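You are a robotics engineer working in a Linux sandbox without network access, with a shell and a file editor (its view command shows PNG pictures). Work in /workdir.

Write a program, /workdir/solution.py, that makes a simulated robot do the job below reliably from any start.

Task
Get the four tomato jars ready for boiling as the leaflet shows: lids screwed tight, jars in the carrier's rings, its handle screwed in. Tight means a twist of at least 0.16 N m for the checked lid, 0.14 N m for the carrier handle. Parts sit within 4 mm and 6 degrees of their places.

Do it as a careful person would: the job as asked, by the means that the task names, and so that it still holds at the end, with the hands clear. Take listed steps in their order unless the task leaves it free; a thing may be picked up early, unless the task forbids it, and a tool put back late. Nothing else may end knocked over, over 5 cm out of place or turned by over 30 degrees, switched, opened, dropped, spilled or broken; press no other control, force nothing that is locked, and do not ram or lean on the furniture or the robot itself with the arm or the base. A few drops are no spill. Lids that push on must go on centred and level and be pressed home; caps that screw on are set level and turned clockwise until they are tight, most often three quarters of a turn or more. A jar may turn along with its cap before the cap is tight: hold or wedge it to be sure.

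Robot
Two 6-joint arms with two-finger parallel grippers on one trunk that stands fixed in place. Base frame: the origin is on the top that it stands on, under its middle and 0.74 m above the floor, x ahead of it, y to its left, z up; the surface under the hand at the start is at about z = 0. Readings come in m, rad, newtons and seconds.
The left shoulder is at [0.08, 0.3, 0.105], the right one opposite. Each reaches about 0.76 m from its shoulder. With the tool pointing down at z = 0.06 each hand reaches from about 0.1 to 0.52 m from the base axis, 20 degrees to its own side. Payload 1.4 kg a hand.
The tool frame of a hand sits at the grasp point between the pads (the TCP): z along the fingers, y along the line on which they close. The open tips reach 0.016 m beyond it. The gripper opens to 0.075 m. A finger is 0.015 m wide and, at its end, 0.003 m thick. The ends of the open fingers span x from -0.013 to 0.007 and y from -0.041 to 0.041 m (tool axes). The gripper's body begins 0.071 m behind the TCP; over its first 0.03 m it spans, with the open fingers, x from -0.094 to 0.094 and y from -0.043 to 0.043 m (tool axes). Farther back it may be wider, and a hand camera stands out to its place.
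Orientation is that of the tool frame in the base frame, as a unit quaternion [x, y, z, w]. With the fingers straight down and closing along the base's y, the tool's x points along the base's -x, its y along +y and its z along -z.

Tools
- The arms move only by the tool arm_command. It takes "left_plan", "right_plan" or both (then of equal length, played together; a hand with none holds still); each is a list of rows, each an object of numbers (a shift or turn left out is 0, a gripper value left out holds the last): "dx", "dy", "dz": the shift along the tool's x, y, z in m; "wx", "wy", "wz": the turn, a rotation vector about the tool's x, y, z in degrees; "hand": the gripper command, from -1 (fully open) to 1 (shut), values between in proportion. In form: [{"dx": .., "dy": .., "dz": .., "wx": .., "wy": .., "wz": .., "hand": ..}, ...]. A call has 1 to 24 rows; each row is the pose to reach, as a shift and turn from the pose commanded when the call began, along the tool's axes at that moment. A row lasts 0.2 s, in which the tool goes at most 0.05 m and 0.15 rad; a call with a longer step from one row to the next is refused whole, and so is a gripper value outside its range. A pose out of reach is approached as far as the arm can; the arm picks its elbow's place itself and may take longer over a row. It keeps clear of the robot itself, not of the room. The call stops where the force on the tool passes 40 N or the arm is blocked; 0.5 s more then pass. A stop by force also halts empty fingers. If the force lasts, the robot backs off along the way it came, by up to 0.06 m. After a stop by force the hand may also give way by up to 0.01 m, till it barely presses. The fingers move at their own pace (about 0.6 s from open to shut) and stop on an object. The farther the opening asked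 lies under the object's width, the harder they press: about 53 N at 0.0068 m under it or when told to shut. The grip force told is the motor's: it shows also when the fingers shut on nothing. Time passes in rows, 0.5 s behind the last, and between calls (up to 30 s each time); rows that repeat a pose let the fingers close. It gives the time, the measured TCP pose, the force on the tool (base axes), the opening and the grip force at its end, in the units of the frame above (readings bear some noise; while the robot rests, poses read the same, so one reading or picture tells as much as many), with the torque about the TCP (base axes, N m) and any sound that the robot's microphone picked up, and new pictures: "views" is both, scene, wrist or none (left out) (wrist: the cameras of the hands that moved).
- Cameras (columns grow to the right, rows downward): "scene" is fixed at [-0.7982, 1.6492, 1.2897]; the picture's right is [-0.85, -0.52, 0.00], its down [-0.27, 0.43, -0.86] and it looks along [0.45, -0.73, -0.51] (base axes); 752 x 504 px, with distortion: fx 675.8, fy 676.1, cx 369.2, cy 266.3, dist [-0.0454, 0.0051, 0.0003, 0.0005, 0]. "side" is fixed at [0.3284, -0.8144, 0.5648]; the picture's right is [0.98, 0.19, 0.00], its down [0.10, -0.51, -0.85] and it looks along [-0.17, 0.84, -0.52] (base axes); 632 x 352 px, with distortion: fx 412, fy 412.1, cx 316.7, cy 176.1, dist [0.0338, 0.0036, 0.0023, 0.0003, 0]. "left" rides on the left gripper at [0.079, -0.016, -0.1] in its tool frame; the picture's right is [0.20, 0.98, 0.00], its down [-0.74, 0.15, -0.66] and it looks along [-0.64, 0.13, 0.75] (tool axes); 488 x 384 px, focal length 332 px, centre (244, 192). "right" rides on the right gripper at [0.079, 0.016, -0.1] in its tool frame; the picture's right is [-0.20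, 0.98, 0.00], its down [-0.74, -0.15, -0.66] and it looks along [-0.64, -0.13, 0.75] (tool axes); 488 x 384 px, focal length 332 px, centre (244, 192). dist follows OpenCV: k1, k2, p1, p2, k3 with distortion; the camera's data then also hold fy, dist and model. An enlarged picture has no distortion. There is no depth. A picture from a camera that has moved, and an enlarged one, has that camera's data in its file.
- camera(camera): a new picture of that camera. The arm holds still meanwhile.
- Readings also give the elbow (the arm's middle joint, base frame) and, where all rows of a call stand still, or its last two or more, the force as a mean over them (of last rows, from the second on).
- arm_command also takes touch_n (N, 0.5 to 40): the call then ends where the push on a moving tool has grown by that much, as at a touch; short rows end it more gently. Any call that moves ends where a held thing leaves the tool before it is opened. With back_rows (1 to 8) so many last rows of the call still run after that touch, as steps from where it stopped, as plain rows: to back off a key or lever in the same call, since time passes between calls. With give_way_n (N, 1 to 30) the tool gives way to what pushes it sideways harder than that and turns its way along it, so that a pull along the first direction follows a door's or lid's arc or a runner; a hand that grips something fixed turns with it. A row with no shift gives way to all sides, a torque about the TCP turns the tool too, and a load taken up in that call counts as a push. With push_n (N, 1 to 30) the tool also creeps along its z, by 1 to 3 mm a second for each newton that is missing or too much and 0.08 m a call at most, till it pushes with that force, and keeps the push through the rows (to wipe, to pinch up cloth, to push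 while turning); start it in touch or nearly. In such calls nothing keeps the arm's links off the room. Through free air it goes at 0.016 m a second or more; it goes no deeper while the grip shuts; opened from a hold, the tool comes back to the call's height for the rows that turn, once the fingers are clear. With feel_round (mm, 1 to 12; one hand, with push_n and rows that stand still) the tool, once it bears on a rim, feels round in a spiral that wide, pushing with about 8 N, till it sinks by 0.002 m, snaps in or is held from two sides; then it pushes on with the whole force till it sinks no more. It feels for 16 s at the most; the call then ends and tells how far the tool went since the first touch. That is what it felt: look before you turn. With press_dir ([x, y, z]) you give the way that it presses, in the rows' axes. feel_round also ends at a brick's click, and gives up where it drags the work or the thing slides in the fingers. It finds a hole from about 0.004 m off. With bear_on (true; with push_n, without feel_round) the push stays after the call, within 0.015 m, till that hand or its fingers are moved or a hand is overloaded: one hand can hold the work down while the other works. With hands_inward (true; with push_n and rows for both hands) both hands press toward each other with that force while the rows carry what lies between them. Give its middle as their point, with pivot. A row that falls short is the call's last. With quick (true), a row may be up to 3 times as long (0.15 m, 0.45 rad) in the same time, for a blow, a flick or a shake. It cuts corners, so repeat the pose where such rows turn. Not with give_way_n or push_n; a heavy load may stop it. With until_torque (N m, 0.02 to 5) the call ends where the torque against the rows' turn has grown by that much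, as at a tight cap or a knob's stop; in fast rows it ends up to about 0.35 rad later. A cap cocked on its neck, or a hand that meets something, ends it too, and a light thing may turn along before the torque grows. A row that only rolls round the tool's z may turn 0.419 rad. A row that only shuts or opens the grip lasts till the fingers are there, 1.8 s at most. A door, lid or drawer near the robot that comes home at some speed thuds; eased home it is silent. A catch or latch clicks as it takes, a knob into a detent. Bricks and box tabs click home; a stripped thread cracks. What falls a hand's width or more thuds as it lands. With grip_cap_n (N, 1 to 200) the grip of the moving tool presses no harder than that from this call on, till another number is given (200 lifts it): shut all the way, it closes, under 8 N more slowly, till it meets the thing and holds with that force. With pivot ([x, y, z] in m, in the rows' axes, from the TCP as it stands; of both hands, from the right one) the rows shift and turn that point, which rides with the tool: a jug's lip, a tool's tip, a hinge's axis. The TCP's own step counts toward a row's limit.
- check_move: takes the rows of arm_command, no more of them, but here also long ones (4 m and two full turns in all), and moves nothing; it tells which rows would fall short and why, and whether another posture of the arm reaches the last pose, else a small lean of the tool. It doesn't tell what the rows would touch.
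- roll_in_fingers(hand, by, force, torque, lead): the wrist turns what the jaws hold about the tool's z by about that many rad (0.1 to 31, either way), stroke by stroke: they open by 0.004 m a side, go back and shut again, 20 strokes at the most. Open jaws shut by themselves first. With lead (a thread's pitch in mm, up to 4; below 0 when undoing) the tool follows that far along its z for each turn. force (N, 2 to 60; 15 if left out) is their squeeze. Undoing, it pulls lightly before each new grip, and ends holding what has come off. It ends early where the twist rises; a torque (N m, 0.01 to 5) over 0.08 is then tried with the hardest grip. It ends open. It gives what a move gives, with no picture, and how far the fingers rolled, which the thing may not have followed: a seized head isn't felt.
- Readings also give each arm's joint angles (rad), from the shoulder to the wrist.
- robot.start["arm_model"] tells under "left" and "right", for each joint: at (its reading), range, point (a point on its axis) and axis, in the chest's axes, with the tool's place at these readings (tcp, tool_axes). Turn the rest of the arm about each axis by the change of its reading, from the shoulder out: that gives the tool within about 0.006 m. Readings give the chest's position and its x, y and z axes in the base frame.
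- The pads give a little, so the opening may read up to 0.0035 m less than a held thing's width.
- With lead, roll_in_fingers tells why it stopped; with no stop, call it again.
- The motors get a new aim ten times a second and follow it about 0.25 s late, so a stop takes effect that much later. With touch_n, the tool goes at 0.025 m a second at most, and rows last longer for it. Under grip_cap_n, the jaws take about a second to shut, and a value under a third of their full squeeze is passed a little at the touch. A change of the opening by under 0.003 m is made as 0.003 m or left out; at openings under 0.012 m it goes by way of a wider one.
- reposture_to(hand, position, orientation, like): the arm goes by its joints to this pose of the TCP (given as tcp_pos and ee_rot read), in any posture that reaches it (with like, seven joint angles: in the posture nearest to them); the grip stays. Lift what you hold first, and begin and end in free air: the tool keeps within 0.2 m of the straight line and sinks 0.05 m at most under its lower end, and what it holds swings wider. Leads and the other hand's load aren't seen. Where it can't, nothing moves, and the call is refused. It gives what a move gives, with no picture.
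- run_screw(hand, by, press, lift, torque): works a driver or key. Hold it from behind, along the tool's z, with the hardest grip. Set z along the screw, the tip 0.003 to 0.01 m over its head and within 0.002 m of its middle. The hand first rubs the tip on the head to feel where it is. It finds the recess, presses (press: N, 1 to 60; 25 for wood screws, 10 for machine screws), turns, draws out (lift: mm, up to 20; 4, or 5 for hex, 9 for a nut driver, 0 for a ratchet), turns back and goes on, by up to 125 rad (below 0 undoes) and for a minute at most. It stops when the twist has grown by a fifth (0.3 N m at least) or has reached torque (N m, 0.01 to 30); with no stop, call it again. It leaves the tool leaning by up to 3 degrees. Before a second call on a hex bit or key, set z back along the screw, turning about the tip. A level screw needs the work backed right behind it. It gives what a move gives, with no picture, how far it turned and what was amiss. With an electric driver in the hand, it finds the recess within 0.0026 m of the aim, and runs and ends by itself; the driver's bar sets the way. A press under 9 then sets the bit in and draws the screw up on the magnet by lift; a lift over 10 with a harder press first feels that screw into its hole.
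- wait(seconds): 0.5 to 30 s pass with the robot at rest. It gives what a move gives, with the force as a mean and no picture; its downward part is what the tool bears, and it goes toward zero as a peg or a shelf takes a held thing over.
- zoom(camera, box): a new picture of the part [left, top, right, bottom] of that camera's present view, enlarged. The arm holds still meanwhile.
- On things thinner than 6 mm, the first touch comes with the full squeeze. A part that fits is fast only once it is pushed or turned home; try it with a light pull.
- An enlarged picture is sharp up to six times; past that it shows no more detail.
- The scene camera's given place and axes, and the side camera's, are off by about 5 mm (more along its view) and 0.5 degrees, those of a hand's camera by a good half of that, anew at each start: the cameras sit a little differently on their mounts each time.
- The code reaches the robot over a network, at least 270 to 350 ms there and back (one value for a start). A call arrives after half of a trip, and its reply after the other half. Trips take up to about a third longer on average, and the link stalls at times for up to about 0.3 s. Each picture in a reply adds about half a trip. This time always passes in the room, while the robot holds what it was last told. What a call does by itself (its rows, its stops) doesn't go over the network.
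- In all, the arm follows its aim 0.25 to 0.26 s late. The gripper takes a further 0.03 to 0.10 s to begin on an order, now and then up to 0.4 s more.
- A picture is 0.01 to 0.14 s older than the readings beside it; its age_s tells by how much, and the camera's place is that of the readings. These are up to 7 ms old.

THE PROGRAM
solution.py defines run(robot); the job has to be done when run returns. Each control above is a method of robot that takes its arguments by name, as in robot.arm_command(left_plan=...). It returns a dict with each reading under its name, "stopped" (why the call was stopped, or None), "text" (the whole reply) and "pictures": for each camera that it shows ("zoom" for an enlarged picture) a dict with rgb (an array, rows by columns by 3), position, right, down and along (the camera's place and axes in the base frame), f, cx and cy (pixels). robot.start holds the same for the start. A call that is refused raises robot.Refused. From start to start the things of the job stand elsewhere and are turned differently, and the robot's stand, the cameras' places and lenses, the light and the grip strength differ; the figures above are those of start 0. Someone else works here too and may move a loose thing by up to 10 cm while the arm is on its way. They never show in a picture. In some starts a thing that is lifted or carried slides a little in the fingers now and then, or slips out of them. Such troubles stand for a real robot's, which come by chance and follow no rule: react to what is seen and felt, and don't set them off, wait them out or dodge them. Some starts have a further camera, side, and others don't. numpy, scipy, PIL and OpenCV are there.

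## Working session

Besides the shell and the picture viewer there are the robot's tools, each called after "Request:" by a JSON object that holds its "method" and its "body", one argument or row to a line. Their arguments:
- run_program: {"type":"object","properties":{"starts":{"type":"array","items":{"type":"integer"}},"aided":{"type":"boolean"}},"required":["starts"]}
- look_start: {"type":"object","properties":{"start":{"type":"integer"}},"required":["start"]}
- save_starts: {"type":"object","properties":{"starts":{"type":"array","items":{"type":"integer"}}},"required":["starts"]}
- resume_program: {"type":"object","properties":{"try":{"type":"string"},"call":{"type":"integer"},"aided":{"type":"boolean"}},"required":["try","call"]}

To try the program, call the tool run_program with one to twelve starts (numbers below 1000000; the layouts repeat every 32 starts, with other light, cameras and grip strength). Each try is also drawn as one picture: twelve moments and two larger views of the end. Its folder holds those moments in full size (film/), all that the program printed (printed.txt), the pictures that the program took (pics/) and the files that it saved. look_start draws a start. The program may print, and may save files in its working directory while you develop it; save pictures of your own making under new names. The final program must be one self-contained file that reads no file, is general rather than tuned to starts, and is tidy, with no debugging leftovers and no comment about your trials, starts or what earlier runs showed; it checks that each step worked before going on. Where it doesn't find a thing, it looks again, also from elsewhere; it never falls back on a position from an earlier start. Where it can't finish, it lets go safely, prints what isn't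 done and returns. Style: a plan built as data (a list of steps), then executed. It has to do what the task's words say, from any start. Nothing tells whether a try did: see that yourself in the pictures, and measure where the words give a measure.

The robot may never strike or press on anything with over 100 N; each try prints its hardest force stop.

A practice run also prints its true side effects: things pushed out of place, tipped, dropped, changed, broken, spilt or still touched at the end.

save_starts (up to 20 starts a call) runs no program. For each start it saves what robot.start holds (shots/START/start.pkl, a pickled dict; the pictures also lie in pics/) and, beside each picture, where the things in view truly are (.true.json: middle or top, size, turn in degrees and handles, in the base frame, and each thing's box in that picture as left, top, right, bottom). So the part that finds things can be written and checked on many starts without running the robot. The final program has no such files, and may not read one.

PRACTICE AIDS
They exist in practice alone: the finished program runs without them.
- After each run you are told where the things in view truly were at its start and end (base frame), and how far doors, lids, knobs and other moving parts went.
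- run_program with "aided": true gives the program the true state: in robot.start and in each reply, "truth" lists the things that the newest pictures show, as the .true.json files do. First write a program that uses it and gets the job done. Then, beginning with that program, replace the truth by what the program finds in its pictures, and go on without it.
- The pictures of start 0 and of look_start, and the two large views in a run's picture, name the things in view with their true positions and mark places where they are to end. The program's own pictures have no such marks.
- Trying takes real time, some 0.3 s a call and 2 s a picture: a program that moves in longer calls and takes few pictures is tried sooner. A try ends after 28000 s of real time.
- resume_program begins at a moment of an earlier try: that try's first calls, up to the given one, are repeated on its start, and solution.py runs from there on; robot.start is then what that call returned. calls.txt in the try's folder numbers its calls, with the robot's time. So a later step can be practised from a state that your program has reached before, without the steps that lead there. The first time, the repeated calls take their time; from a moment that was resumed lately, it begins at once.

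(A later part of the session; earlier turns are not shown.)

```bash
cd /workdir && cat src/e_see.py src/f_find.py
```

```text
from d_calib import *  # DEV
# ---------------------------------------------------------------------------
# Colours
# ---------------------------------------------------------------------------


def ramp(value, zero, one):
    return np.clip((value - zero) / (one - zero), 0, 1)


def white_of(views):
    """A camera's colour cast, from the paper and steel in its pictures."""
    pixels = np.vstack([view.rgb[::4, ::4].reshape(-1, 3) for view in views]).astype(float)
    pixels = pixels[(pixels.max(1) < 250) & (pixels.min(1) > 110)]
    blue = pixels[:, 2] / pixels.sum(1)
    if (blue > 0.28).sum() < 500:
        return np.array([1.04, 1.02, 0.94])
    white = np.median(pixels[blue > np.percentile(blue[blue > 0.28], 40)], 0)
    return white / white.mean()


class Tones:
    """How red, how like wood and how dark a view is at given pixels, and whether these are in sight."""

    def __init__(self, view, pixels):
        flat = pixels.reshape(-1, pixels.shape[-2], 2)
        colour = sample(view.rgb, flat).reshape(pixels.shape[:-1] + (3,)) / view.arm.white.astype(np.float32)
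        r, g, b = np.moveaxis(colour, -1, 0)
        total = r + g + b + 25
        self.red, self.wood = (r - 2 * g + b) / total, (3 * g - 2 * b - r) / total
        self.dark = np.log((3 * np.percentile(view.rgb[::16, ::16], 70) + 25) / total)
        self.free = sample(view.free, flat).reshape(total.shape) > 250


def plain(tones):
    return ramp(tones.wood, 0.075, 0.015)


def checked(tones):
    return ramp(tones.wood, 0.13, 0.02)


def tomato(tones):
    return ramp(tones.red, 0.0, 0.4)


def behind_glass(tones):
    return ramp(tones.wood, 0.05, -0.1)


def black(tones):
    return (ramp(tones.wood, 0.09, 0.03) + ramp(tones.dark, 0.5, 1.3)) / 2


# ---------------------------------------------------------------------------
# Fitting outlines. A model lists cylinders along z: radius, low, high, colour.
# Without length it is a disc; with low above high, a disc sunk under a rim.
# ---------------------------------------------------------------------------

LID_TOP = [(0.0249, LID_H / 2, LID_H / 2, checked)]
JAR_TOP = [(0.0212, JAR_H / 2, 0.0345, tomato)]
JAR_SIDE = [(0.024, -0.036, 0.024, behind_glass), (0.021, 0.024, 0.036, behind_glass)]
HANDLE_SIDE = [(KNOB_R, HANDLE_L / 2 - KNOB_L, HANDLE_L / 2, black),
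               (ROD_R, SOCKET_L - HANDLE_L / 2, HANDLE_L / 2 - KNOB_L, plain),
               (SOCKET_R, -HANDLE_L / 2, SOCKET_L - HANDLE_L / 2, plain)]


def outline(model, eye):
    """For each cylinder, the points of its outline from the eye, and the outline's direction there."""
    across = np.cross(Z, CIRCLE)
    for k, (radius, low, high, _) in enumerate(model):
        side = CIRCLE @ eye > radius
        if low >= high:
            shown = np.abs(CIRCLE @ eye - radius) * radius * (eye[2] - low) > (low - high) * norm(eye[:2]) ** 2 / 2
            shown &= eye[2] - low > 0.2 * norm(eye)
            yield (radius * CIRCLE + np.where(side, low, high)[:, None] * Z)[shown], across[shown]
            continue
        tops, bottoms = side != (eye[2] > high), side != (eye[2] < low)
        step = 1 if radius > 0.02 else 2
        points = [(radius * CIRCLE[tops] + high * Z)[::step], (radius * CIRCLE[bottoms] + low * Z)[::step]]
        along = [across[tops][::step], across[bottoms][::step]]
        if norm(eye[:2]) > 1.2 * radius:
            heights = np.arange(low + 0.002, high, 0.004)[:, None] * Z
            for sign in (1, -1):
                a = np.arctan2(eye[1], eye[0]) + sign * np.arccos(radius / norm(eye[:2]))
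                points.append(radius * rot(2, a)[:, 0] + heights)
                along.append(np.tile(Z, (len(heights), 1)))
        points, along = np.vstack(points), np.vstack(along)
        shown = np.ones(len(points), bool)
        rays = points[:, None] + unit(eye - points)[:, None] * np.arange(-0.15, 0.15, 0.003)[:, None]
        for other in model[:k] + model[k + 1:]:
            shown &= cylinder(pose(), *other[:3])(rays).min(1) > 0.001
        yield points[shown], along[shown]


def edges(view, model, T, shift, within):
    """Outline points in sight, their outward normals in the picture, how far out the edge lies, and if one does."""
    eye = apply(inv(T), view.T[:3, 3])
    scale = view.f / norm(eye)
    step = max(0.0004 * scale, 0.5)
    half = int(max(within * scale, 1.5) / step + 1)
    offsets = np.arange(-half - 3, half + 3) * step + step / 2
    found = []
    for (points, along), (_, low, high, colour) in zip(outline(model, eye), model):
        if not len(points):
            continue
        pixels = view.project(apply(T, points))
        ways = unit(view.project(apply(T, points + 1e-4 * along)) - pixels)
        normals = ways[:, ::-1] * [1, -1]
        normals *= np.sign(((pixels - view.project(apply(T, (low + high) / 2 * Z))) * normals).sum(1))[:, None]
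        lines = pixels[:, None] + shift[:2] + normals[:, None] * (offsets[:, None] + shift[2])
        tones = Tones(view, lines + ways[:, None] * np.array([-2, 0, 2])[:, None, None, None] * step)
        profile = colour(tones).mean(0)
        drop = ndimage.correlate1d(profile, np.array([2, 3, 3, -3, -3, -2]) / 8, axis=1)[:, 3:-2]
        drop *= ndimage.minimum_filter1d(tones.free.all(0), 6, axis=1)[:, 3:-2]
        at = np.clip((drop * (1 - 0.4 * np.linspace(-1, 1, 2 * half + 1) ** 2)).argmax(1), 1, 2 * half - 1)
        before, peak, after = (drop[np.arange(len(at)), at + k] for k in (-1, 0, 1))
        fine = np.clip((after - before) / np.maximum(4 * peak - 2 * before - 2 * after, 1e-3), -1, 1)
        sight = tones.free[1, :, half:half + 6].all(1)
        found.append([part[sight] for part in (points, normals, (at - half + fine) * step, peak > 0.2)])
    return [np.concatenate(parts) for parts in zip(*found)] or [np.zeros((0, 3)), np.zeros((0, 2)), np.zeros(0), np.zeros(0, bool)]


def fit_outline(model, guess, views, spread, within=0.012, trust_last=False):
    """The pose whose outline best fits the edges in the views, with a share of fitting points for each view.

    spread is how far the guess may be off: level, in height, in heading (rad) and in slope (rad)."""
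    T, shifts = guess, np.zeros((len(views), 3))
    level_axis = np.cross(Z, guess[:3, 2])
    axes = guess[:3, :3] if norm(level_axis) < 0.5 else frame(Z, guess[:3, 2])[:3, :3]
    moves = np.zeros((5, 6))
    moves[:3, :3], moves[3:, 3:] = np.diag(np.array(spread)[[0, 0, 1]]), (axes[:, :2] * spread[2:]).T
    loose = np.reshape([[0.003 * view.f, 0.003 * view.f, 0.35] for view in views], (-1, 3))
    if trust_last:
        loose[-1, :2] *= 0.1
    x = np.zeros(5 + loose.size)

    def posed(x):
        move = x[..., :5] @ moves
        return pose(guess[:3, 3] + move[..., :3], twist(move)[..., :3, :3] @ guess[:3, :3])
    for within in np.maximum(within * np.array([1, 0.7, 0.45, 0.3, 0.2, 0.1, 0.1]), 0.002):
        rows, gaps, doubts, shares = [np.zeros((0, len(x)))], [[]], [[]], []
        nearby = posed(x[:5] + 1e-3 * np.eye(5))
        for k, view in enumerate(views):
            points, normals, gap, hit = edges(view, model, T, shifts[k], within)
            scale = view.f / norm(view.T[:3, 3] - T[:3, 3])
            shares.append(((hit & (np.abs(gap) < max(0.0012 * scale, 1.0))).sum(), len(hit)))
            change = view.project(apply(nearby, points[hit])) - view.project(apply(T, points[hit]))
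            J = np.zeros((hit.sum(), len(x)))
            J[:, :5] = (change * normals[hit]).sum(-1).T / 1e-3
            J[:, 5 + 3 * k:8 + 3 * k] = np.column_stack([normals, np.ones(len(hit))])[hit] * loose[k]
            rows.append(J)
            gaps.append(gap[hit])
            doubts.append(np.full(hit.sum(), np.hypot(0.7, max(0.0005, within / 5) * scale)))
        J, gap, doubt = np.vstack(rows), np.concatenate(gaps), np.concatenate(doubts)
        step = np.zeros(len(x))
        for _ in range(5):
            weight = 1 / (doubt ** 2 + (gap - J @ step) ** 2)
            step = np.linalg.solve(J.T * weight @ J + np.eye(len(x)), J.T @ (weight * gap) - x)
        x += step
        T, shifts = posed(x), x[5:].reshape(-1, 3) * loose
    return T, np.reshape(shares, (-1, 2))
from e_see import *  # DEV
# ---------------------------------------------------------------------------
# The kinds of parts, and finding them in pictures from above
# ---------------------------------------------------------------------------


class Kind:
    def __init__(self, name, count, weight, body, spheres):
        self.name, self.count, self.weight, self.body = name, count, weight, body
        self.spheres = np.array(spheres, float)


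JAR = Kind("jar", 4, 0.25, [(JAR_R, -JAR_H / 2, JAR_H / 2)], [(0, 0, z, 0.033) for z in (-0.021, 0, 0.021)])
LID = Kind("lid", 4, 0.0, [(LID_R, -LID_H / 2, LID_H / 2)], [(*(0.018 * p), 0.011) for p in CIRCLE[::6]])
HANDLE = Kind("handle", 1, 0.08, [part[:3] for part in HANDLE_SIDE],
              [(0, 0, -0.06, 0.015), (0, 0, 0.055, 0.019)] + [(0, 0, z, 0.009) for z in (-0.036, -0.014, 0.008, 0.028)])


class Thing:
    """A part, with its middle and axis: toward a jar's mouth, a lid's top, the handle's knob."""

    def __init__(self, kind, T, views=()):
        self.kind, self.T, self.views = kind, T, list(views)
        self.seat = None
        self.done = self.mouth_seen = False

    @property
    def at(self):
        return self.T[:3, 3]

    @property
    def upright(self):
        return self.T[2, 2] > 0.8

    @property
    def model(self):
        return {JAR: JAR_TOP if self.upright else JAR_SIDE, LID: LID_TOP, HANDLE: HANDLE_SIDE}[self.kind]

    def shapes(self):
        return [cylinder(self.T, *part) for part in self.kind.body]

    def in_sight(self, view):
        """The share of its outline that a view could show."""
        eye = apply(inv(self.T), view.T[:3, 3])
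        points = apply(self.T, np.vstack([part for part, _ in outline(self.model, eye)]))
        return (sample(view.free, view.project(points)[None]) > 250).mean() if len(points) > 10 else 0.0

    def colouring(self, view):
        """How red and how dark its middle is in a view (the handle's knob); None if hidden."""
        radius, low, high, _ = self.model[0]
        eye = apply(inv(self.T), view.T[:3, 3])
        face = frame((low + high) / 2 * Z, eye if low < high else Z)
        tones = Tones(view, view.project(apply(self.T @ face, radius * CIRCLE * np.array([0.2, 0.45, 0.7])[:, None, None])))
        if tones.free.mean() < 0.3:
            return None
        red = tones.red[tones.free]
        return red.mean(), np.percentile(red, 15), np.median(tones.dark[tones.free]), plain(tones)[tones.free].mean()

    def looks_right(self, view):
        seen = self.colouring(view)
        if seen is None:
            return False
        red, least_red, dark, bare = seen
        if self.kind is JAR:
            return least_red > 0.12 and red > 0.17 if self.upright else red > 0.045 and dark > -0.15
        if self.kind is LID:
            return bare > 0.7 and least_red < 0.1 and (red > 0.025 or dark < -0.1)
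        return red < 0.05 and dark > 0.45


CELL = 0.003
CORNER = np.array([-0.06, -0.63])


class Chart:
    """The table from above at one height, merged from several views."""

    def __init__(self, views, height):
        x, y = np.meshgrid(CORNER[0] + CELL * np.arange(230), CORNER[1] + CELL * np.arange(440))
        self.points = np.stack([x, y, np.full_like(x, height)], -1)
        sums = np.zeros((7,) + x.shape, np.float32)
        for view in views:
            tones = Tones(view, view.project(self.points))
            way = view.T[:3, 3] - self.points
            weight = tones.free * way[..., 2] ** 2 / norm(way) ** 4
            board = ramp(tones.red, -0.012, -0.035) * ramp(tones.wood, 0.26, 0.2)
            for total, value in zip(sums, [plain(tones), ramp(tones.red, 0.02, 0.1), ramp(tones.red, 0.12, 0.25),
                                           ramp(tones.dark, 0.5, 1.1), board, ramp(tones.wood, 0.02, 0.04) * (tones.wood < 0.2), 1]):
                total += weight * value
        self.plain, self.reddish, self.red, self.dark, self.board, self.wood = sums[:6] / (sums[6] + 0.05)
        self.known = sums[6] > 0.5

    def best(self, terms, headings, size):
        """For each cell the best score over the headings, and that heading.

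        A term is a layer, a factor and a test of points in a template's frame; it adds the layer's mean there."""
        local = chart((0, 0), (size // CELL + 0.5) * CELL, CELL, 0.0) + [CELL / 2, CELL / 2, 0]
        score, heading = np.full(self.plain.shape, -9.0), np.zeros(self.plain.shape)
        for a in headings:
            x, y, _ = np.moveaxis(local @ rot(2, a), -1, 0)
            total = 0
            for layer, factor, test in terms:
                kernel = test(x, y).astype(np.float32)
                total = total + cv2.filter2D(layer, -1, factor * kernel / kernel.sum(), borderType=cv2.BORDER_CONSTANT)
            heading[total > score] = a
            score = np.maximum(score, total)
        return score, heading

    def search(self, terms, headings, size, least, apart, allowed=True, most=8):
        """Level poses of the best matches."""
        score, heading = self.best(terms, headings, size)
        cells = list(zip(*peaks(score * allowed, int(apart / CELL) * 2 + 1, least)))[:most]
        return [pose(self.points[cell], rot(2, heading[cell])) for cell in cells]


def within_disc(inner, outer, at=0.0):
    return lambda x, y: (np.hypot(x - at, y) >= inner) & (np.hypot(x - at, y) < outer)


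def within_box(half_x, half_y, at=0.0, band=None):
    def test(x, y):
        beyond = np.maximum(np.abs(x - at) - half_x, np.abs(y) - half_y)
        return beyond < 0 if band is None else (beyond > 0.002) & (beyond < band)
    return test


def find_leaflet(views):
    """The middle of the leaflet's front foot edge."""
    table = Chart(views, 0.0)
    paper = table.plain * (1 - table.dark)
    terms = [(paper, 1, within_box(0.009, 0.21, 0.009)), (paper, -0.7, within_box(0.006, 0.21, -0.006)),
             (paper, -0.3, lambda x, y: (np.abs(x - 0.006) < 0.009) & (np.abs(np.abs(y) - 0.225) < 0.015))]
    found = table.search(terms, rad(np.arange(-8, 9, 1)), 0.245, 0.35, 0.1, table.points[..., 0] > 0.35)
    return found[0] if found else None


def find_boards(views):
    table = Chart(views, BOARD_H)
    layer = np.maximum(table.board, table.plain * 0.5).astype(np.float32) - 0.5 * table.known.astype(np.float32)
    terms = [(layer, 1, within_box(*BOARD_HALF)), (layer, -0.6, within_box(*BOARD_HALF, band=0.014)),
             (layer, 0.3, within_box(*(BOARD_HALF - 0.014), band=0.014))]
    return [laid_flat(T) for T in table.search(terms, rad(np.arange(0, 180, 3)), 0.19, 0.35, 0.1, most=2)], table


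def candidates(views, kinds, allowed):
    """Things that the views may show, where a test of points allows them."""
    low, found = Chart(views, 0.022), []
    area = allowed(low.points)
    if JAR in kinds:
        high = Chart(views, 0.083)
        terms = [(high.red, 1, within_disc(0, 0.017)), (high.red, -0.5, within_disc(0.027, 0.036))]
        found += [Thing(JAR, pose([*T[:2, 3], 0.047])) for T in high.search(terms, [0], 0.04, 0.4, 0.03, area)]
        body = low.reddish * np.maximum(low.plain, 0.3)
        terms = [(body, 1, within_box(0.032, 0.02)), (body, -0.8, within_box(0.039, 0.027, band=0.012))]
        found += [Thing(JAR, frame([*T[:2, 3], 0.03], T[:3, 0]))
                  for T in low.search(terms, rad(np.arange(0, 180, 10)), 0.07, 0.35, 0.035, area, 10)]
    if LID in kinds:
        face = low.plain * (1 - low.dark) * (0.6 + 0.4 * ramp(cv2.blur(low.reddish, (5, 5)), 0, 0.3))
        terms = [(face, 1, within_disc(0, 0.021)), (face, -0.8, within_disc(0.029, 0.038))]
        found += [Thing(LID, pose([*T[:2, 3], 0.014])) for T in low.search(terms, [0], 0.04, 0.25, 0.03, area, 12)]
    if HANDLE in kinds:
        steel = low.plain * (1 - low.reddish)
        terms = [(steel * low.dark, 0.5, within_disc(0, 0.011, 0.056)), (steel * low.dark, -0.5, within_disc(0.021, 0.028, 0.056)),
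                 (steel, 0.5, within_box(0.052, 0.003, -0.012)), (steel, -0.5, within_box(0.04, 0.008, -0.005, 0.008)),
                 (steel, 0.15, within_disc(0, 0.009, -0.06))]
        found += [Thing(HANDLE, frame([*T[:2, 3], 0.02], T[:3, 0]))
                  for T in low.search(terms, rad(np.arange(0, 360, 5)), 0.09, 0.35, 0.03, area, 3)]
    return found


def refit(thing, views, spread=None, within=0.012, trust_last=False):
    """Fit a thing to the views that could show it; returns those that do, and their share."""
    if spread is None:
        spread = [0.015, 0.006] + ([0.005, 0.005] if thing.kind is JAR and thing.upright else [0.25, 0.25])
    sight = [thing.in_sight(view) for view in views]
    views = [view for view, share in zip(views, sight) if share > 0.35]
    thing.T, counts = fit_outline(thing.model, thing.T, views, spread, within, trust_last)
    shares = counts[:, 0] / np.maximum(counts[:, 1], 1)
    good = [(view, share) for view, share in zip(views, shares)
            if share > (0.5 if thing.upright and thing.kind is not HANDLE else 0.3) and thing.looks_right(view)]
    return [view for view, _ in good], sum(share for _, share in good) / (len(views) + 0.5)
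```

```bash
cd /workdir && cat dev/rec.py dev/exp.py dev/collect2.py dev/data.py dev/t28.py dev/t31.py
```

```text
"""Development only: a robot wrapper that logs every call."""
import pickle,time,sys,builtins
class Rec:
    def __init__(s,robot):
        s._r=robot;s.start=robot.start;s.Refused=robot.Refused;s.log=[];s.tag='';s.truth=robot.start.get('truth');s.t=0
        s._add('start',{},robot.start,0)
    def _add(s,name,k,r,wall):
        e={a:b for a,b in r.items() if a!='pictures'}
        e['pictures']={c:{a:b for a,b in p.items() if a!='rgb'} for c,p in r.get('pictures',{}).items()}
        e.update(name=name,args=k,wall=wall,tag=s.tag,n=len(s.log));s.log.append(e)
        if r.get('truth'): s.truth=r['truth']
        s.t=r.get('time_s',s.t)
    def __getattr__(s,name):
        def f(**k):
            t=time.time()
            try: r=getattr(s._r,name)(**k)
            except s.Refused as e:
                s._add(name,k,{'refused':str(e)},0);raise
            s._add(name,k,r,time.time()-t);return r
        return f
    def save(s): pickle.dump(s.log,open('log.pkl','wb'))
_f=None
def note(*a):
    global _f
    if _f is None: _f=open('notes.txt','w',buffering=1)
    print(*a,file=_f)
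"""Development only: aided experiments that can be resumed."""
import os,sys,pickle,time,traceback
from d_calib import *
from rec import *
np.set_printoptions(precision=2,suppress=True,linewidth=190)
PARK=np.array([-.9,-.6,1.7,1.45,1.57,0])
def viewposes(arm,P,dists,leans):
    az,le,d,ro=grid(np.arange(0,6.28,.26),leans,dists,np.arange(0,6.28,.26))
    return pose(P)@turn(2,az)@turn(1,np.pi-le)@pose(-d[:,None]*Z)@turn(2,ro-az)@turn(0,np.full(len(az),-.3))@inv(arm.mount)
class Lab:
    def __init__(s,robot):
        s.no=int(os.getcwd().split('start')[-1]);s.file=f'/workdir/dev/state_{s.no}.pkl';s.robot=r=Rec(robot);s.views=[]
        fresh=robot.start.get('time_s',1)==0
        s.state=dict(at={},things=r.truth) if fresh else pickle.load(open(s.file,'rb'))
        if not fresh:
            r.start=dict(robot.start,pictures=s.state['pics'])
        else: s.state['pics']={h:robot.start['pictures'][h] for h in SIDE}
        s.arms={h:Arm(r,h) for h in SIDE};s.things=s.state['things'];s.mem={}
        if fresh: s.state['mount']={h:a.given_mount for h,a in s.arms.items()};s.calib()
        else:
            d,s.things,s.mem=s.state['at'][robot.start['time_s']]
            for h,a in s.arms.items(): a.given_mount=s.state['mount'][h];a.errors,a.aim,a.trim,a.load=d[h]
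    def mark(s,name):
        s.robot.wait(seconds=.5);s.state['at'][s.robot.t]=pickle.loads(pickle.dumps(({h:(a.errors,a.aim,a.trim,a.load) for h,a in s.arms.items()},s.things,s.mem)))
        pickle.dump(s.state,open(s.file,'wb'));print('MARK',name,'call',len(s.robot.log)-1,'t',s.robot.t)
    def named(s,n): return [t for t in s.things if n in t['name']]
    def truth(s,t=None,cam='scene'):
        tr=s.robot.camera(camera=cam)['truth']
        for n in {x['name'] for x in tr}:
            old=[x for x in s.things if x['name']==n];new=[x for x in tr if x['name']==n]
            while old and new:
                _,i,j=min((norm(np.subtract(o['centre'],w['centre'])),i,j) for i,o in enumerate(old) for j,w in enumerate(new));old.pop(i).update(new.pop(j))
        return t and (t['centre'],t['yaw'],t['tilt'])
    def shapes(s,h,skip=(),low=0.0):
        o=s.arms[OTHER[h]];c,r=arm_spheres(o.hand,o.q);S=hand_spheres(o.hand,o.width);leaf=s.named('leaflet')[0]['centre']
        out=[level(low),box(pose([leaf[0]-.0965,leaf[1],0],rot(1,.45)),[0,-.22,-.1],[.3,.22,.3]),cylinder(pose(foot(o.hand)),.065,-.1,.04),balls(np.r_[c,apply(o.T,S[:,:3])],np.r_[r,S[:,3]])]+MAST
        out+=[cylinder(pose(t['centre']),.028 if t['tilt']<10 else .05,-.05,.045 if t['tilt']<10 else .03) for t in s.named('tomato jar') if not any(t is k for k in skip)]
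        return out
    def go(s,a,q,load=NOTHING,skip=(),margin=.02,upright=None):
        w=Space(a,s.shapes(a.hand,skip,.02),a.width,load).route(a.q,q,margin,upright)
        if w is None: raise Trouble('no route')
        a.follow(w)
    def shot(s,a,tag,*args):
        v=a.look(*args);s.views.append(dict(hand=a.hand,tag=tag,n=len(s.robot.log)-1,q=v.q,f=v.f,centre=v.centre,width=v.width,load=v.load,rgb=v.rgb,truth=s.robot.truth));return v
    def carrier(s):
        c=s.named('jar carrier')[0];return pose([*c['centre'][:2],0],rot(2,rad(c['yaw'])))
    def calib(s):
        for h,a in s.arms.items():
            q=a.q;q[1]-=.35;a.follow([a.q,q]);s.go(a,PARK)
        C=s.carrier();S=[]
        for h,a in s.arms.items():
            sp=Space(a,s.shapes(h,low=.03));q,c=sp.rate(viewposes(a,C[:3,3],[.24,.3,.38],[.1,.3,.5]),.06);q=q[c>.035];ch=[]
            for k in range(8):
                d=np.min([norm((q-p)*[1,1,1,1,1,.5]) for p in ch],0) if ch else q[:,5]
                ch.append(q[np.argmax(d)])
            for p in sorted(ch,key=lambda p:-p[5]):
                s.go(a,p,margin=.03);g=sight_carrier(s.shot(a,'calib',C[:3,3],.11),C[:3,3])
                if g: S.append(g)
            s.go(a,PARK,margin=.03)
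        n=len(S);C2,S=calibrate(list(s.arms.values()),S,C);print('calib',n,len(S),untwist(inv(C)@C2)[[0,1,5]]*[1e3,1e3,57],[np.degrees(a.errors[3:6]).round(1) for a in s.arms.values()])
        s.mem['C']=C2;s.mark('calib')
    def tell(s,a,name,T=None):
        r=a.reply;off='' if T is None else ' off %s'%(np.r_[(a.T-T)[:3,3]*1e3,np.degrees(Rotation.from_matrix(a.T[:3,:3]@T[:3,:3].T).as_rotvec())].round(1))
        note(name,'t',r['time_s'],'p',(a.T[:3,3]*1e3).round(1),off,'F',a.force,'M',a.torque,'w %.1f g %.0f'%(a.width*1e3,a.grip_force),r['stopped'] or '')
    def end(s):
        s.robot.save();pickle.dump(dict(views=s.views,mount=s.state['mount'],truth=s.things,errors={h:a.errors for h,a in s.arms.items()}),open('views.pkl','wb'))
def runner(f):
    def run(robot):
        lab=Lab(robot)
        try: f(lab)
        except Exception: print(traceback.format_exc()[-700:])
        lab.end()
    return run
DOWN=turn(1,np.pi)
def tops(P,az,tilt):
    """tool at P, closing axis turned by az, tilted about it"""
    return pose(P)@turn(2,az)@turn(1,np.pi-tilt)
"""Development only: survey and calibration as in the final program, then close-ups of the true things."""
from exp import *
SURVEY=np.array([[-1.9,-0.73,1.79,1.45,1.25,1.95],[-1.49,-0.47,1.77,1.4,0.98,1.73],[-1.19,-0.68,1.83,1.41,0.95,1.76],[-0.84,-0.8,2.12,1.39,0.92,1.66],
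 [-0.7,-0.35,1.77,1.28,1.38,1.59],[0.04,-0.21,1.54,1.36,0.99,1.55],[0.3,-0.52,1.72,1.31,1.02,1.81],[0.46,-0.01,1.69,0.96,0.82,1.85],[0.53,-0.32,1.72,1.42,1.13,1.22]])
class Lab2(Lab):
    mapped=False
    def shapes(s,h,skip=(),low=0.0):
        if s.mapped: return Lab.shapes(s,h,skip,low)
        o=s.arms[OTHER[h]];c,r=arm_spheres(o.hand,o.q);S=hand_spheres(o.hand,o.width)
        return [lambda p:np.maximum(p[...,2]-.1,.135-norm(p[...,:2]-foot(h)[:2])),box(pose([.44,0,0],rot(1,.45)),[0,-.4,-.1],[.3,.4,.3]),cylinder(pose(foot(o.hand)),.065,-.1,.04),balls(np.r_[c,apply(o.T,S[:,:3])],np.r_[r,S[:,3]])]+MAST
    def calib(s):
        if not s.named('leaflet'): s.things.append(dict(name='leaflet',centre=[.595,.127,0]))
        for h,a in s.arms.items():
            q=a.q;q[1]-=.35;a.follow([a.q,q]);s.go(a,PARK)
        S=[];t0=time.process_time()
        for h,a in s.arms.items():
            for q in SURVEY:
                s.go(a,q,margin=.03);v=s.shot(a,'survey')
                if q[0]>0:
                    g=sight_carrier(v,[.3,0],.28)
                    if g: S.append(g)
            s.go(a,PARK)
        C0=s.carrier();err=lambda C:((untwist(inv(C0)@C)[[0,1,5]]*[1e3,1e3,57.3]+[0,0,90])%[1e4,1e4,180]-[0,0,90]+[5e3,5e3,0])%[1e4,1e4,1e4]-[5e3,5e3,0]
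        msg=f'survey {[g.view.arm.hand[0] for g in S]} t {s.robot.t:.0f}'
        C=laid_flat(max(S,key=lambda g:g.holes.sum()).carrier(C0)) if S else C0
        if S: C,S=calibrate(list(s.arms.values()),S,C);msg+=f' {untwist(inv(C0)@C)[[0,1,5]]*[1e3,1e3,57]}'
        for h,a in s.arms.items():
            sp=Space(a,s.shapes(h));q,c=sp.rate(viewposes(a,C[:3,3],[.27,.32,.38],[.1,.3,.5,.65]),.06);q=q[c>.03];ch=[]
            for k in range(8):
                d=np.min([norm((q-p)*[1,1,1,1,1,.5]) for p in ch],0) if ch else q[:,5]
                ch.append(q[np.argmax(d)])
            for p in sorted(ch,key=lambda p:-p[5]):
                try: s.go(a,p,margin=.025)
                except Trouble as e: msg+=' noroute';continue
                g=sight_carrier(s.shot(a,'calib',C[:3,3],.115),C[:3,3])
                if g: S.append(g)
            s.go(a,PARK,margin=.025)
        n=len(S);C2,S=calibrate(list(s.arms.values()),S,C);print(msg,'calib',n,len(S),untwist(inv(C0)@C2)[[0,1,5]]*[1e3,1e3,57],'cpu %.0f'%(time.process_time()-t0))
        s.mem['C']=C2;s.mapped=True;s.mark('calib')
def run(robot):
    L=Lab2(robot);L.mapped=True;rng=np.random.default_rng(1)
    try:
        for h,a in L.arms.items():
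            sp=Space(a,L.shapes(h,low=.035))
            for t in L.things:
                if t['name'] in('tomato jar','checked lid','carrier handle') and (t['name']=='tomato jar')==(h=='left'):
                    if t['tilt']<5 and rng.uniform()<.6: continue
                    P=np.array(t['centre']);q,c=sp.rate(viewposes(a,P,[.2,.24],[.15,.35,.55]),.06);q=q[c>.025]
                    for k in range(2):
                        if not len(q): note('no view',t);break
                        i=np.argmin(norm((q-a.q))+rng.uniform(0,1,len(q)))
                        try: L.go(a,q[i]);L.shot(a,t['name'])
                        except Trouble as e: note(e)
                        cp=(forward(h,q)@a.mount)[:,:3,3];q=q[angle(cp-P,cp[i]-P)>.55]
            L.go(a,PARK)
    except Exception: print(traceback.format_exc()[-500:])
    L.end()
import sys,pickle,time,glob;sys.path[:0]=['/workdir','/workdir/src','/workdir/dev']
from d_calib import *
from mont import mont
np.set_printoptions(precision=2,suppress=True,linewidth=190)
def loadviews(run):
    D=pickle.load(open(f'/workdir/runs/{run}/views.pkl','rb'));arms={}
    for h in SIDE:
        a=Arm.__new__(Arm);a.hand=h;a.errors=ERROR_MEAN.copy();a.load=0.;a.given_mount=D['mount'][h];arms[h]=a
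    V=[]
    for i,d in enumerate(D['views']):
        v=View.__new__(View);v.__dict__.update(d);v.arm=arms[d['hand']];v.load=d.get('load',0.);v.i=i;v.refresh();V.append(v)
    log=pickle.load(open(f'/workdir/runs/{run}/log.pkl','rb'))
    return arms,V,D['truth'],log
def named(tr,n): return [t for t in tr if n in t['name']]
def loadcal(run):
    """views with the arms' calibrated errors"""
    arms,V,tr,log=loadviews(run);D=pickle.load(open(f'/workdir/runs/{run}/views.pkl','rb'))
    for h,a in arms.items(): a.errors=D['errors'][h]
    for v in V: v.refresh()
    return arms,V,tr
RUNS=[f'013_start{s}' for s in (0,6,8,16,20,24,27,29)]
from data import *
from e_see import *
def robot_spheres(v):
    q=inverse(v.hand,v.tool)[0];c,r=arm_spheres(v.hand,q)
    S=[[*c[k],r[k]] for k in range(8,13)]+[[0.06,s*.3,z,.042] for s in(1,-1) for z in (.02,.06,.1)]+[[0,0,.03,.055],[0,0,.07,.055]]+[[-.28*z,0,.06+z,.04] for z in np.arange(0,.3,.05)]
    return np.array(S)
def prep(run):
    arms,V,tr=loadcal(run)
    for h,a in arms.items(): a.white=white_of([v for v in V if v.hand==h and v.tag=='survey'])
    for v in V: v.hide(robot_spheres(v))
    return arms,V,tr
def draw(v,model,T,size=200,half=.05):
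    eye=apply(inv(T),v.T[:3,3]);c=v.project(T[:3,3]);k=size/(2*half*v.f/norm(eye))
    M=np.array([[k,0,size/2-k*c[0]],[0,k,size/2-k*c[1]]]);im=cv2.warpAffine(np.ascontiguousarray(v.rgb[...,::-1]),M,(size,size),flags=cv2.INTER_CUBIC)
    for p,_ in outline(model,eye):
        for u in v.project(apply(T,p))@M[:,:2].T+M[:,2]: cv2.circle(im,(int(round(u[0])),int(round(u[1]))),0,(0,255,0),2)
    return im
def insight(v,T,model): return len(edges(v,model,T,np.zeros(3),.002)[0])>25
if __name__=='__main__':
  ims=[];E={'lid':[],'jar':[]}
  for run in RUNS:
    arms,V,tr=prep(run);print(run,[a.white for a in arms.values()])
    for key,name,model in (('lid','checked lid',LID_TOP),('jar','tomato jar',JAR_TOP)):
        for t in named(tr,name):
            if t['tilt']>40: continue
            G=pose(np.array(t['centre'])+[.003,-.003,.002]);vs=[v for v in V if v.tag=='survey' and insight(v,G,model)]
            T,sh=fit_outline(model,G,vs,[.02,.01,.3,.3] if key=='lid' else [.02,.01,.005,.005])
            e=np.r_[(T[:3,3]-t['centre'])*1e3,np.degrees(angle(T[:3,2],Z))-t['tilt']];E[key].append(e)
            if norm(e[:3])>2.5 or abs(e[3])>3: print('  ',key,t['centre'],t['tilt'],e,(sh[:,0]/np.maximum(sh[:,1],1)).round(1))
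            for v in V:
                if v.tag==name and norm(v.project(T[:3,3])-v.centre)<60 and len(ims)<60 and run in RUNS[::2]: ims.append(draw(v,model,fit_outline(model,T,vs+[v],[.02,.01,.3,.3] if key=='lid' else [.02,.01,.005,.005],trust_last=True)[0],half=.06 if key=='jar' else .035))
  for k,e in E.items(): print(k,np.mean(e,0),np.std(e,0))
  mont(ims,9,'../v/a.png')
from t28 import *
from f_find import *
ims=[]
for run in RUNS:
    arms,V,tr=prep(run);S=[v for v in V if v.tag=='survey'];t0=time.time()
    lf=find_leaflet(S);B,tab=find_boards(S);t1=time.time();c=named(tr,'jar carrier')[0]['centre'];l=named(tr,'leaflet')[0]
    print(run,'leaf',(lf[:2,3]-l['centre'][:2]+[.0965,0])*1e3,round(np.degrees(np.arctan2(lf[1,0],lf[0,0]))),l.get('yaw'),'boards',[min(((b[:2,3]-t['centre'][:2])*1e3 for t in named(tr,'board')),key=norm).round() for b in B],[round(np.degrees(np.arctan2(b[1,0],b[0,0]))) for b in B],[t['yaw'] for t in named(tr,'board')][:2])
    def allowed(p):
        q=apply(inv(lf),p);return ~((q[...,0]>0)&(np.abs(q[...,1])<.25))&(norm(p[...,:2]-c[:2])>.06)&(p[...,0]<.56)
    cs=candidates(S,[JAR,LID,HANDLE],allowed);t2=time.time();out=[]
    for t in cs:
        g,sc=refit(t,S);real=[x for x in tr if t.kind.name in x['name'].split()[-1] and norm(t.at-x['centre'])<.015 and (t.kind is not JAR or t.upright==(x['tilt']<20))]
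        if real or g: out.append(f"{t.kind.name}{'' if t.upright else '-'}{'' if real else ' FALSE%s'%t.at[:2]} {len(g)}:{sc:.2f}"+(' e%.0f'%(norm(t.at-real[0]['centre'])*1e3) if real else ''))
    print('   ',len(cs),'; '.join(out),'cpu %.1f %.1f %.1f'%(t1-t0,t2-t1,time.time()-t2))
    low=Chart(S,.022);ims.append((np.rot90(np.dstack([low.plain,tab.board,low.reddish])[:,::1],1)[:,::-1]*255).astype(np.uint8))
mont(ims,4,'../v/a.png')
```

```bash
cd /workdir && cat dev/e1.py dev/e2.py dev/e4.py; cat tools_dump2.py; python3 tools_dump2.py | head -70
```

```text
from exp import *
@runner
def run(L):
    a=L.arms['left'];C=L.mem['C'];rings=apply(C,RINGS);rings=rings[np.argsort(rings[:,1])]
    for k,jar in enumerate(sorted(L.named('tomato jar'),key=lambda t:t['centre'][1])):
        L.truth();J=np.array(jar['centre'])+.012*Z;R=rings[k]+(PLATE_H+.053)*Z
        sp=Space(a,L.shapes('left',[jar],.01));sp2=Space(a,L.shapes('left',[jar],.031),.066)
        az=np.arange(0,6.28,.13);best=None
        for tilt in (0,.17,.35,.52,.7):
            def ok(sp,P,up):
                T=tops(P,az,np.full(len(az),tilt));q,c=sp.rate(T,.08);q2,c2=sp.rate(pose(up*Z)@T,.08);return T,np.minimum(np.minimum(c,c2),.012)-.003*np.abs(q[:,5])
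            T1,c1=ok(sp,J,.07);T2,c2=ok(sp2,R,.07)
            if min(c1.max(),c2.max())>.003: break
        G,P=T1[c1.argmax()],T2[c2.argmax()];note('jar',k,'tilt',tilt,c1.max(),c2.max())
        L.go(a,inverse('left',pose(.07*Z)@G)[0]);L.tell(a,'above',pose(.07*Z)@G);a.settle(pose(.07*Z)@G);L.shot(a,'prejar')
        a.glide(G);a.settle(G);L.tell(a,'at',G);a.set_grip(0);L.tell(a,'shut',G);a.load=.25
        a.glide(pose(.07*Z)@G);L.tell(a,'lifted',pose(.07*Z)@G);a.settle(pose(.07*Z)@G);L.tell(a,'settled',pose(.07*Z)@G);note('  truth',L.truth(jar),'want',J+.058*Z);L.shot(a,'heldjar')
        load=np.array([[*apply(inv(G),J+z*Z),.033] for z in(-.035,-.01,.01)])
        L.go(a,inverse('left',pose(.07*Z)@P)[0],load,[jar],.015,G[2,:3]);jar['centre']=list(R)
        A=pose(.032*Z)@P;a.glide(A);L.tell(a,'over',A);a.settle(A);L.tell(a,'over',A);note('  truth',L.truth(jar),'want',R+.02*Z);L.shot(a,'jarover')
        why=a.glide(pose(-.008*Z)@P,.005,touch_n=8);L.tell(a,'down',P);note(a.reply['text'][:300] if k==0 else '');note('  truth',L.truth(jar))
        a.send(a.aim[None]);L.tell(a,'zero row',P)
        a.load=0;a.set_grip(.068);L.tell(a,'open',P);a.glide(pose(.07*Z)@P);a.set_grip(.075);note('  truth',L.truth(jar),'ring',rings[k]);L.shot(a,'jarin')
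    L.go(a,PARK);L.mark('jars')
from exp import *
def extra(a):
    t=a.reply['text'];return ' | '.join(l for l in t.split('\n') if not l.startswith(('left_','right_','time_s','chest','truth','right joints','left joints')))[:420]
def about(P,ang): return pose(P)@turn(2,ang)@pose(-P)
@runner
def run(L):
    a=L.arms['right'];L.truth();jars=sorted(L.named('tomato jar'),key=lambda t:norm(np.subtract(t['centre'],foot('right'))));lids=sorted(L.named('checked lid'),key=lambda t:t['centre'][0])
    for k,(jar,lid,push) in enumerate(zip(jars[:2],lids,(0,15))):
        L.truth();J=np.array(lid['centre'])+.011*Z;R=np.r_[jar['centre'][:2],.091+.007]
        sp=Space(a,L.shapes('right',[],.0));sp2=Space(a,L.shapes('right',[jar],.031),.066)
        az=np.arange(0,6.28,.1);n=14
        for tilt in (0,.17,.35,.52):
            T1=tops(J+.005*np.sin(tilt)*Z,az,np.full(len(az),tilt));q,c1=sp.rate(T1,.08);c1=np.minimum(np.minimum(c1,sp.rate(pose(.05*Z)@T1,.08)[1]),.005)-.001*np.abs(q[:,5])
            T2=tops(R+.005*np.sin(tilt)*Z,az,np.full(len(az),tilt));q,c=sp2.rate(T2,.05);c=np.minimum(c,sp2.rate(pose(.02*Z)@T2,.03)[1]);c2=np.min([np.roll(c,i) for i in range(n+1)],0)
            if min(c1.max(),c2.max())>.003: break
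        G,P=T1[c1.argmax()],T2[c2.argmax()];note('lid',k,'tilt',tilt,c1.max(),c2.max(),'jar',jar['centre'],jar['yaw'])
        A=pose(.05*Z)@G;L.go(a,inverse('right',A)[0]);L.tell(a,'above',A)
        L.shot(a,'prelid');a.glide(G);L.tell(a,'at',G);a.settle(G);L.tell(a,'at',G);a.set_grip(0);L.tell(a,'shut',G);note('  truth',L.truth(lid))
        a.glide(A);L.tell(a,'lifted',A);note('  truth',L.truth(lid));L.shot(a,'heldlid')
        load=np.array([[*apply(inv(G),np.array(J)-.011*Z),.03]])
        A=pose(.02*Z)@P;L.go(a,inverse('right',A)[0],load,[jar],.015);a.settle(A);L.tell(a,'over',A);note('  truth',L.truth(lid));L.shot(a,'lidover')
        L.mark('over');a.glide(pose(.012*Z)@P);a.send(np.array([a.aim]*10),push_n=6,press_dir=list(-P[2,:3]));L.tell(a,'down',P);note(extra(a));note('  truth',L.truth(lid),L.truth(jar));L.shot(a,'lidon')
        if lid['centre'][2]>.0985: raise Trouble('high')
        for s in range(7):
            S=a.T;opt=dict(push_n=push,press_dir=list(-S[2,:3])) if push else {}
            for half in range(2):
                a.play(about(R,-.1*np.arange(1,n//2+1)-half*.1*(n//2))@S,until_torque=.5,**opt);L.tell(a,f'stroke {s}',P);note('    ',extra(a));L.truth();note('  truth',lid['centre'],lid['yaw'],lid['tilt'],jar['centre'],jar['yaw'],jar['tilt'])
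                if a.reply['stopped']: break
            if a.reply['stopped']: break
            a.set_grip(.064);S=a.T;turned=np.arctan2(*(P[:3,:3]@S[:3,:3].T)[[1,0],0]);h=lid['centre'][2]+.011+.005*np.sin(tilt)-P[2,3]
            a.play(pose(h*Z)@about(R,np.linspace(-turned,0,n+1))@P);a.settle(pose(h*Z)@P);a.set_grip(0);L.tell(a,'  regrip',P)
            if a.width<.045: raise Trouble('lost')
        a.set_grip(.066);a.glide(pose(.02*Z)@a.T);a.set_grip(.075);L.shot(a,'done');note('  truth',L.truth(lid),L.truth(jar))
    L.go(a,PARK);L.mark('lids')
from exp import *
from e2 import extra,about
@runner
def run(L):
    a=L.arms['right'];L.truth();jars=sorted(L.named('tomato jar'),key=lambda t:norm(np.subtract(t['centre'],foot('right'))));jar=jars[1]
    lid=min(L.named('checked lid'),key=lambda t:norm(np.subtract(t['centre'],jar['centre'])));car=L.named('jar carrier')[0]
    R=np.r_[jar['centre'][:2],.099];sp2=Space(a,L.shapes('right',[jar],.031),.066);az=np.arange(0,6.28,.1);n=9;tilt=.3
    T2=tops(R,az,np.full(len(az),tilt));q,c=sp2.rate(T2,.02);sl=np.where(c>.003,a.reach(T2)[1],-1);c2=np.min([np.roll(sl,i) for i in range(n+1)],0);P=T2[c2.argmax()]
    L.go(a,inverse('right',pose(.03*Z)@P)[0],skip=[jar]);a.set_grip(.064)
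    def tr(): L.truth();note('   rel',(lid['yaw']-jar['yaw']+180)%360-180,'jar',jar['centre'],jar['yaw'],jar['tilt'],'car',car['centre'],car['yaw'],car['tilt'])
    side=unit((about(R,-.3)@P)[:3,1]*[1,1,0])
    for push,off,tq in ((30,0,.06),(30,0,.1),(30,0,.14),(30,0,.18),(30,0,.22),(30,.006,.22),(30,.012,.22),(30,.012,.3),(30,-.012,.4)):
        P0=about(R,-.5)@P;a.glide(P0);a.settle(P0,.002);a.set_grip(0);note('== push',push,'off',off,'tq',tq);S=a.T;o=dict(push_n=push,press_dir=list(-S[2,:3]))
        a.send(np.array([a.aim]*8),**o);S=a.T
        a.play(about(R,.1*np.arange(1,6))@S,push_n=push,press_dir=list(-S[2,:3]));tr();S=a.T;o=dict(push_n=push,press_dir=list(-S[2,:3]))
        if off: a.play(pose(np.outer(np.arange(1,7)/6,side*off))@S,**o);L.tell(a,' side',P);tr()
        A=a.aim
        if off: A=pose(side*off)@S;A[2,3]=a.T[2,3];a.aim=forward('right',a.read_joints(inverse('right',A)[0]))
        else: A=S
        a.play(about(A[:3,3],-.035*np.arange(1,24))@A,until_torque=tq,**o);L.tell(a,' stroke',P);tr()
        a.glide(pose([*(R-a.T[:3,3])])@a.T);a.set_grip(.064)
    a.glide(pose(.03*Z)@a.T);L.go(a,PARK)
import json,pickle,sys,glob,os
import numpy as np
for s in range(32):
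    st=pickle.load(open(f'shots/{s}/start.pkl','rb'))
    t=json.load(open(f'shots/{s}/pics/000_scene.true.json'))
    f=lambda o:'(%.2f %.2f%s)'%(o['centre'][0],o['centre'][1],'' if o['tilt']<3 else ' z%.3f t%d y%d'%(o['centre'][2],o['tilt'],o['yaw']))
    g=lambda n:' '.join(f(o) for o in t['things'] if o['name']==n)
    c=[o for o in t['things'] if o['name']=='jar carrier'][0]
    print(s,'C',g('jar carrier'),c['yaw'],'Leaf',g('preserves leaflet'),'side',np.round(st['pictures']['side']['position'],1) if 'side' in st['pictures'] else None)
    print('   J',g('tomato jar'),'\n   L',g('checked lid'),'H',g('carrier handle'))
0 C (0.36 -0.01) 177.0 Leaf (0.59 0.03) side [ 0.3 -0.8  0.6]
   J (0.30 0.34) (0.24 0.20) (0.41 0.37) (0.45 0.12 z0.027 t90 y2) 
   L (0.25 -0.18) (0.15 -0.22) (0.38 -0.17) (0.30 -0.28) H (0.46 -0.26 z0.020 t83 y-143)
1 C (0.33 0.14) -95.0 Leaf (0.60 0.11) side [ 0.  -0.7  0.4]
   J (0.21 0.42) (0.24 0.30) (0.39 0.46) (0.43 0.33) 
   L (0.32 -0.02 z0.014 t18 y-75) (0.21 -0.23) (0.43 -0.03 z0.015 t20 y87) (0.32 -0.23) H (0.31 -0.10 z0.024 t88 y128)
2 C (0.34 0.03) -90.0 Leaf (0.59 0.05) side [-0.2 -1.1  0.5]
   J (0.15 0.29 z0.027 t90 y-89) (0.34 0.12 z0.040 t67 y3) (0.35 0.34) (0.43 0.20) 
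   L (0.26 -0.19) (0.15 -0.19) (0.39 -0.23) (0.39 -0.33 z0.014 t18 y87) H (0.41 -0.13 z0.019 t93 y88)
3 C (0.34 0.13) -90.0 Leaf (0.59 0.10) side [-0.8 -1.7  1. ]
   J (0.30 0.45) (0.23 0.36) (0.33 0.37) (0.41 0.37) 
   L (0.26 -0.02 z0.015 t20 y-96) (0.07 -0.12) (0.45 -0.21 z0.015 t20 y-2) (0.34 -0.17) H (0.40 -0.02 z0.020 t83 y178)
4 C (0.31 0.12) -104.0 Leaf (0.59 0.13) side [-0.9 -1.   0.8]
   J (0.31 0.54 z0.027 t90 y0) (0.22 0.34) (0.31 0.34) (0.42 0.33) 
   L (0.36 -0.07) (0.20 -0.22 z0.012 t13 y-94) (0.45 -0.07) (0.39 -0.22) H (0.46 -0.17 z0.024 t88 y96)
5 C (0.35 0.12) -69.0 Leaf (0.59 0.13) side [-0.6 -0.7  0.5]
   J (0.21 0.48) (0.24 0.30) (0.34 0.44) (0.34 0.36) 
   L (0.24 -0.07) (0.27 -0.22) (0.36 -0.09) (0.43 -0.23 z0.014 t19 y-59) H (0.45 -0.12 z0.020 t83 y-40)
6 C (0.29 0.02) 179.0 Leaf (0.59 0.04) side [-0.3 -1.1  0.4]
   J (0.42 0.34) (0.34 0.14 z0.029 t88 y-164) (0.15 0.29 z0.028 t90 y-94) (0.31 0.28) 
   L (0.21 -0.15) (0.22 -0.24) (0.44 -0.13) (0.45 -0.30 z0.015 t20 y-14) H (0.36 -0.25 z0.024 t88 y-40)
7 C (0.32 -0.14) 171.0 Leaf (0.55 -0.12) side [-0.4  0.7  0.4]
   J (0.22 0.20) (0.12 -0.09 z0.028 t90 y-76) (0.33 0.20) (0.24 0.08) 
   L (0.16 -0.28 z0.013 t15 y122) (0.03 -0.45) (0.40 -0.32) (0.29 -0.47) H (0.38 -0.40 z0.020 t83 y-47)
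8 C (0.33 0.13) -86.0 Leaf (0.59 0.13) side [-0.1  0.9  0.5]
   J (0.25 0.47) (0.21 0.36) (0.38 0.39) (0.35 0.29) 
   L (0.36 -0.22 z0.015 t20 y-111) (0.15 -0.10) (0.43 -0.02) (0.46 -0.19) H (0.33 -0.01 z0.024 t88 y79)
9 C (0.32 0.07) 178.0 Leaf (0.55 0.07) side [-0.2  0.9  0.6]
   J (0.26 0.30) (0.17 0.24) (0.35 0.48 z0.027 t90 y-175) (0.38 0.22) 
   L (0.17 -0.10) (0.07 -0.15) (0.27 -0.12) (0.25 -0.28) H (0.42 -0.26 z0.019 t93 y1)
10 C (0.37 0.01) 13.0 Leaf (0.60 0.03) side [-0.6 -0.8  0.6]
   J (0.31 0.33) (0.21 0.24) (0.41 0.42 z0.027 t90 y-179) (0.36 0.20) 
   L (0.20 -0.12 z0.012 t13 y-94) (0.22 -0.33 z0.013 t16 y59) (0.43 -0.17) (0.33 -0.23) H (0.44 -0.27 z0.020 t83 y-100)
11 C (0.36 0.10) -179.0 Leaf (0.60 0.02) side [-0.9  1.8  0.8]
   J (0.24 0.42) (0.29 0.27) (0.35 0.38) (0.38 0.28) 
   L (0.21 -0.13 z0.014 t17 y-69) (0.22 -0.24 z0.015 t20 y7) (0.36 -0.12) (0.44 -0.23) H (0.28 -0.09 z0.020 t83 y100)
12 C (0.35 0.14) 7.0 Leaf (0.59 0.13) side [-1.  -1.   0.7]
   J (0.30 0.55 z0.027 t90 y175) (0.26 0.31) (0.42 0.45) (0.41 0.30) 
   L (0.25 -0.07) (0.11 -0.13) (0.34 -0.06) (0.36 -0.23 z0.016 t22 y-79) H (0.45 -0.16 z0.020 t83 y-20)
13 C (0.35 0.09) 74.0 Leaf (0.60 0.06) side [-0.5 -1.4  0.4]
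   J (0.28 0.50 z0.027 t90 y-3) (0.30 0.27) (0.25 0.35) (0.41 0.26) 
   L (0.20 -0.15 z0.014 t17 y-91) (0.24 -0.25) (0.45 -0.08 z0.013 t16 y104) (0.37 -0.24) H (0.47 -0.23 z0.020 t83 y-36)
14 C (0.34 0.03) -90.0 Leaf (0.59 0.03) side [-0.5 -1.   0.5]
   J (0.26 0.37) (0.26 0.26) (0.39 0.23) (0.25 0.14 z0.028 t90 y152) 
   L (0.45 -0.33 z0.014 t20 y104) (0.26 -0.23) (0.42 -0.13) (0.35 -0.22) H (0.37 -0.33 z0.020 t83 y-76)
15 C (0.28 0.07) 99.0 Leaf (0.59 0.08) side [ 0.4 -0.8  0.5]
   J (0.22 0.40) (0.28 0.23) (0.22 0.31) (0.42 0.26) 
   L (0.31 -0.19) (0.23 -0.18) (0.42 -0.10) (0.44 -0.24) H (0.37 -0.23 z0.019 t93 y-146)
16 C (0.38 0.14) -4.0 Leaf (0.59 0.13) side [0.3 1.  0.5]
   J (0.21 0.40) (0.27 0.30) (0.34 0.54 z0.028 t90 y4) (0.35 0.32) 
   L (0.27 -0.01 z0.013 t17 y-161) (0.21 -0.16) (0.41 -0.02 z0.015 t20 y148) (0.35 -0.18) H (0.20 -0.03 z0.014 t88 y-122)
17 C (0.29 -0.09) 171.0 Leaf (0.60 -0.07) side [ 0.4 -1.3  0.4]
   J (0.23 0.23) (0.23 0.10) (0.38 0.21) (0.34 0.09) 
   L (0.24 -0.27) (0.21 -0.37) (0.42 -0.29) (0.45 -0.43) H (0.38 -0.40 z0.024 t88 y11)
18 C (0.28 0.14) -168.0 Leaf (0.59 0.13) side [0.1 1.  0.4]
   J (0.22 0.42) (0.25 0.31) (0.42 0.45) (0.42 0.32) 
   L (0.25 -0.09) (0.19 -0.18 z0.013 t15 y-25) (0.34 -0.09) (0.47 -0.14 z0.013 t17 y-96) H (0.44 -0.23 z0.019 t93 y-6)
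19 C (0.25 -0.09) -21.0 Leaf (0.58 -0.07) side [-0.3 -1.2  0.5]
   J (0.22 0.21) (0.34 0.13) (0.38 0.24) (0.44 0.08) 
   L (0.21 -0.28) (0.14 -0.41) (0.30 -0.42) (0.43 -0.40) H (0.31 -0.30 z0.024 t88 y-161)
20 C (0.24 -0.10) -84.0 Leaf (0.59 -0.10) side [ 1.3 -0.6  0.7]
   J (0.23 0.24) (0.15 0.03 z0.027 t90 y132) (0.34 0.34 z0.027 t90 y0) (0.34 0.20) 
   L (0.20 -0.27 z0.014 t18 y-20) (0.28 -0.42) (0.33 -0.29) (0.43 -0.41) H (0.42 -0.26 z0.019 t93 y159)
21 C (0.32 0.05) -93.0 Leaf (0.59 0.04) side [-0.4  0.6  0.5]
   J (0.21 0.28) (0.13 0.14 z0.028 t90 y-107) (0.43 0.31) (0.36 0.25) 
   L (0.34 -0.22) (0.21 -0.33 z0.013 t16 y110) (0.30 -0.14) (0.46 -0.28 z0.013 t17 y-152) H (0.38 -0.12 z0.019 t93 y145)
22 C (0.26 0.03) 15.0 Leaf (0.59 0.01) side [-0.4 -1.   0.6]
   J (0.30 0.33) (0.21 0.37) (0.42 0.32) (0.38 0.21) 
   L (0.40 -0.33) (0.22 -0.25) (0.20 -0.17) (0.41 -0.17) H (0.38 -0.26 z0.024 t88 y1)
23 C (0.33 -0.01) -97.0 Leaf (0.59 -0.01) side [-0.6 -0.9  0.5]
```

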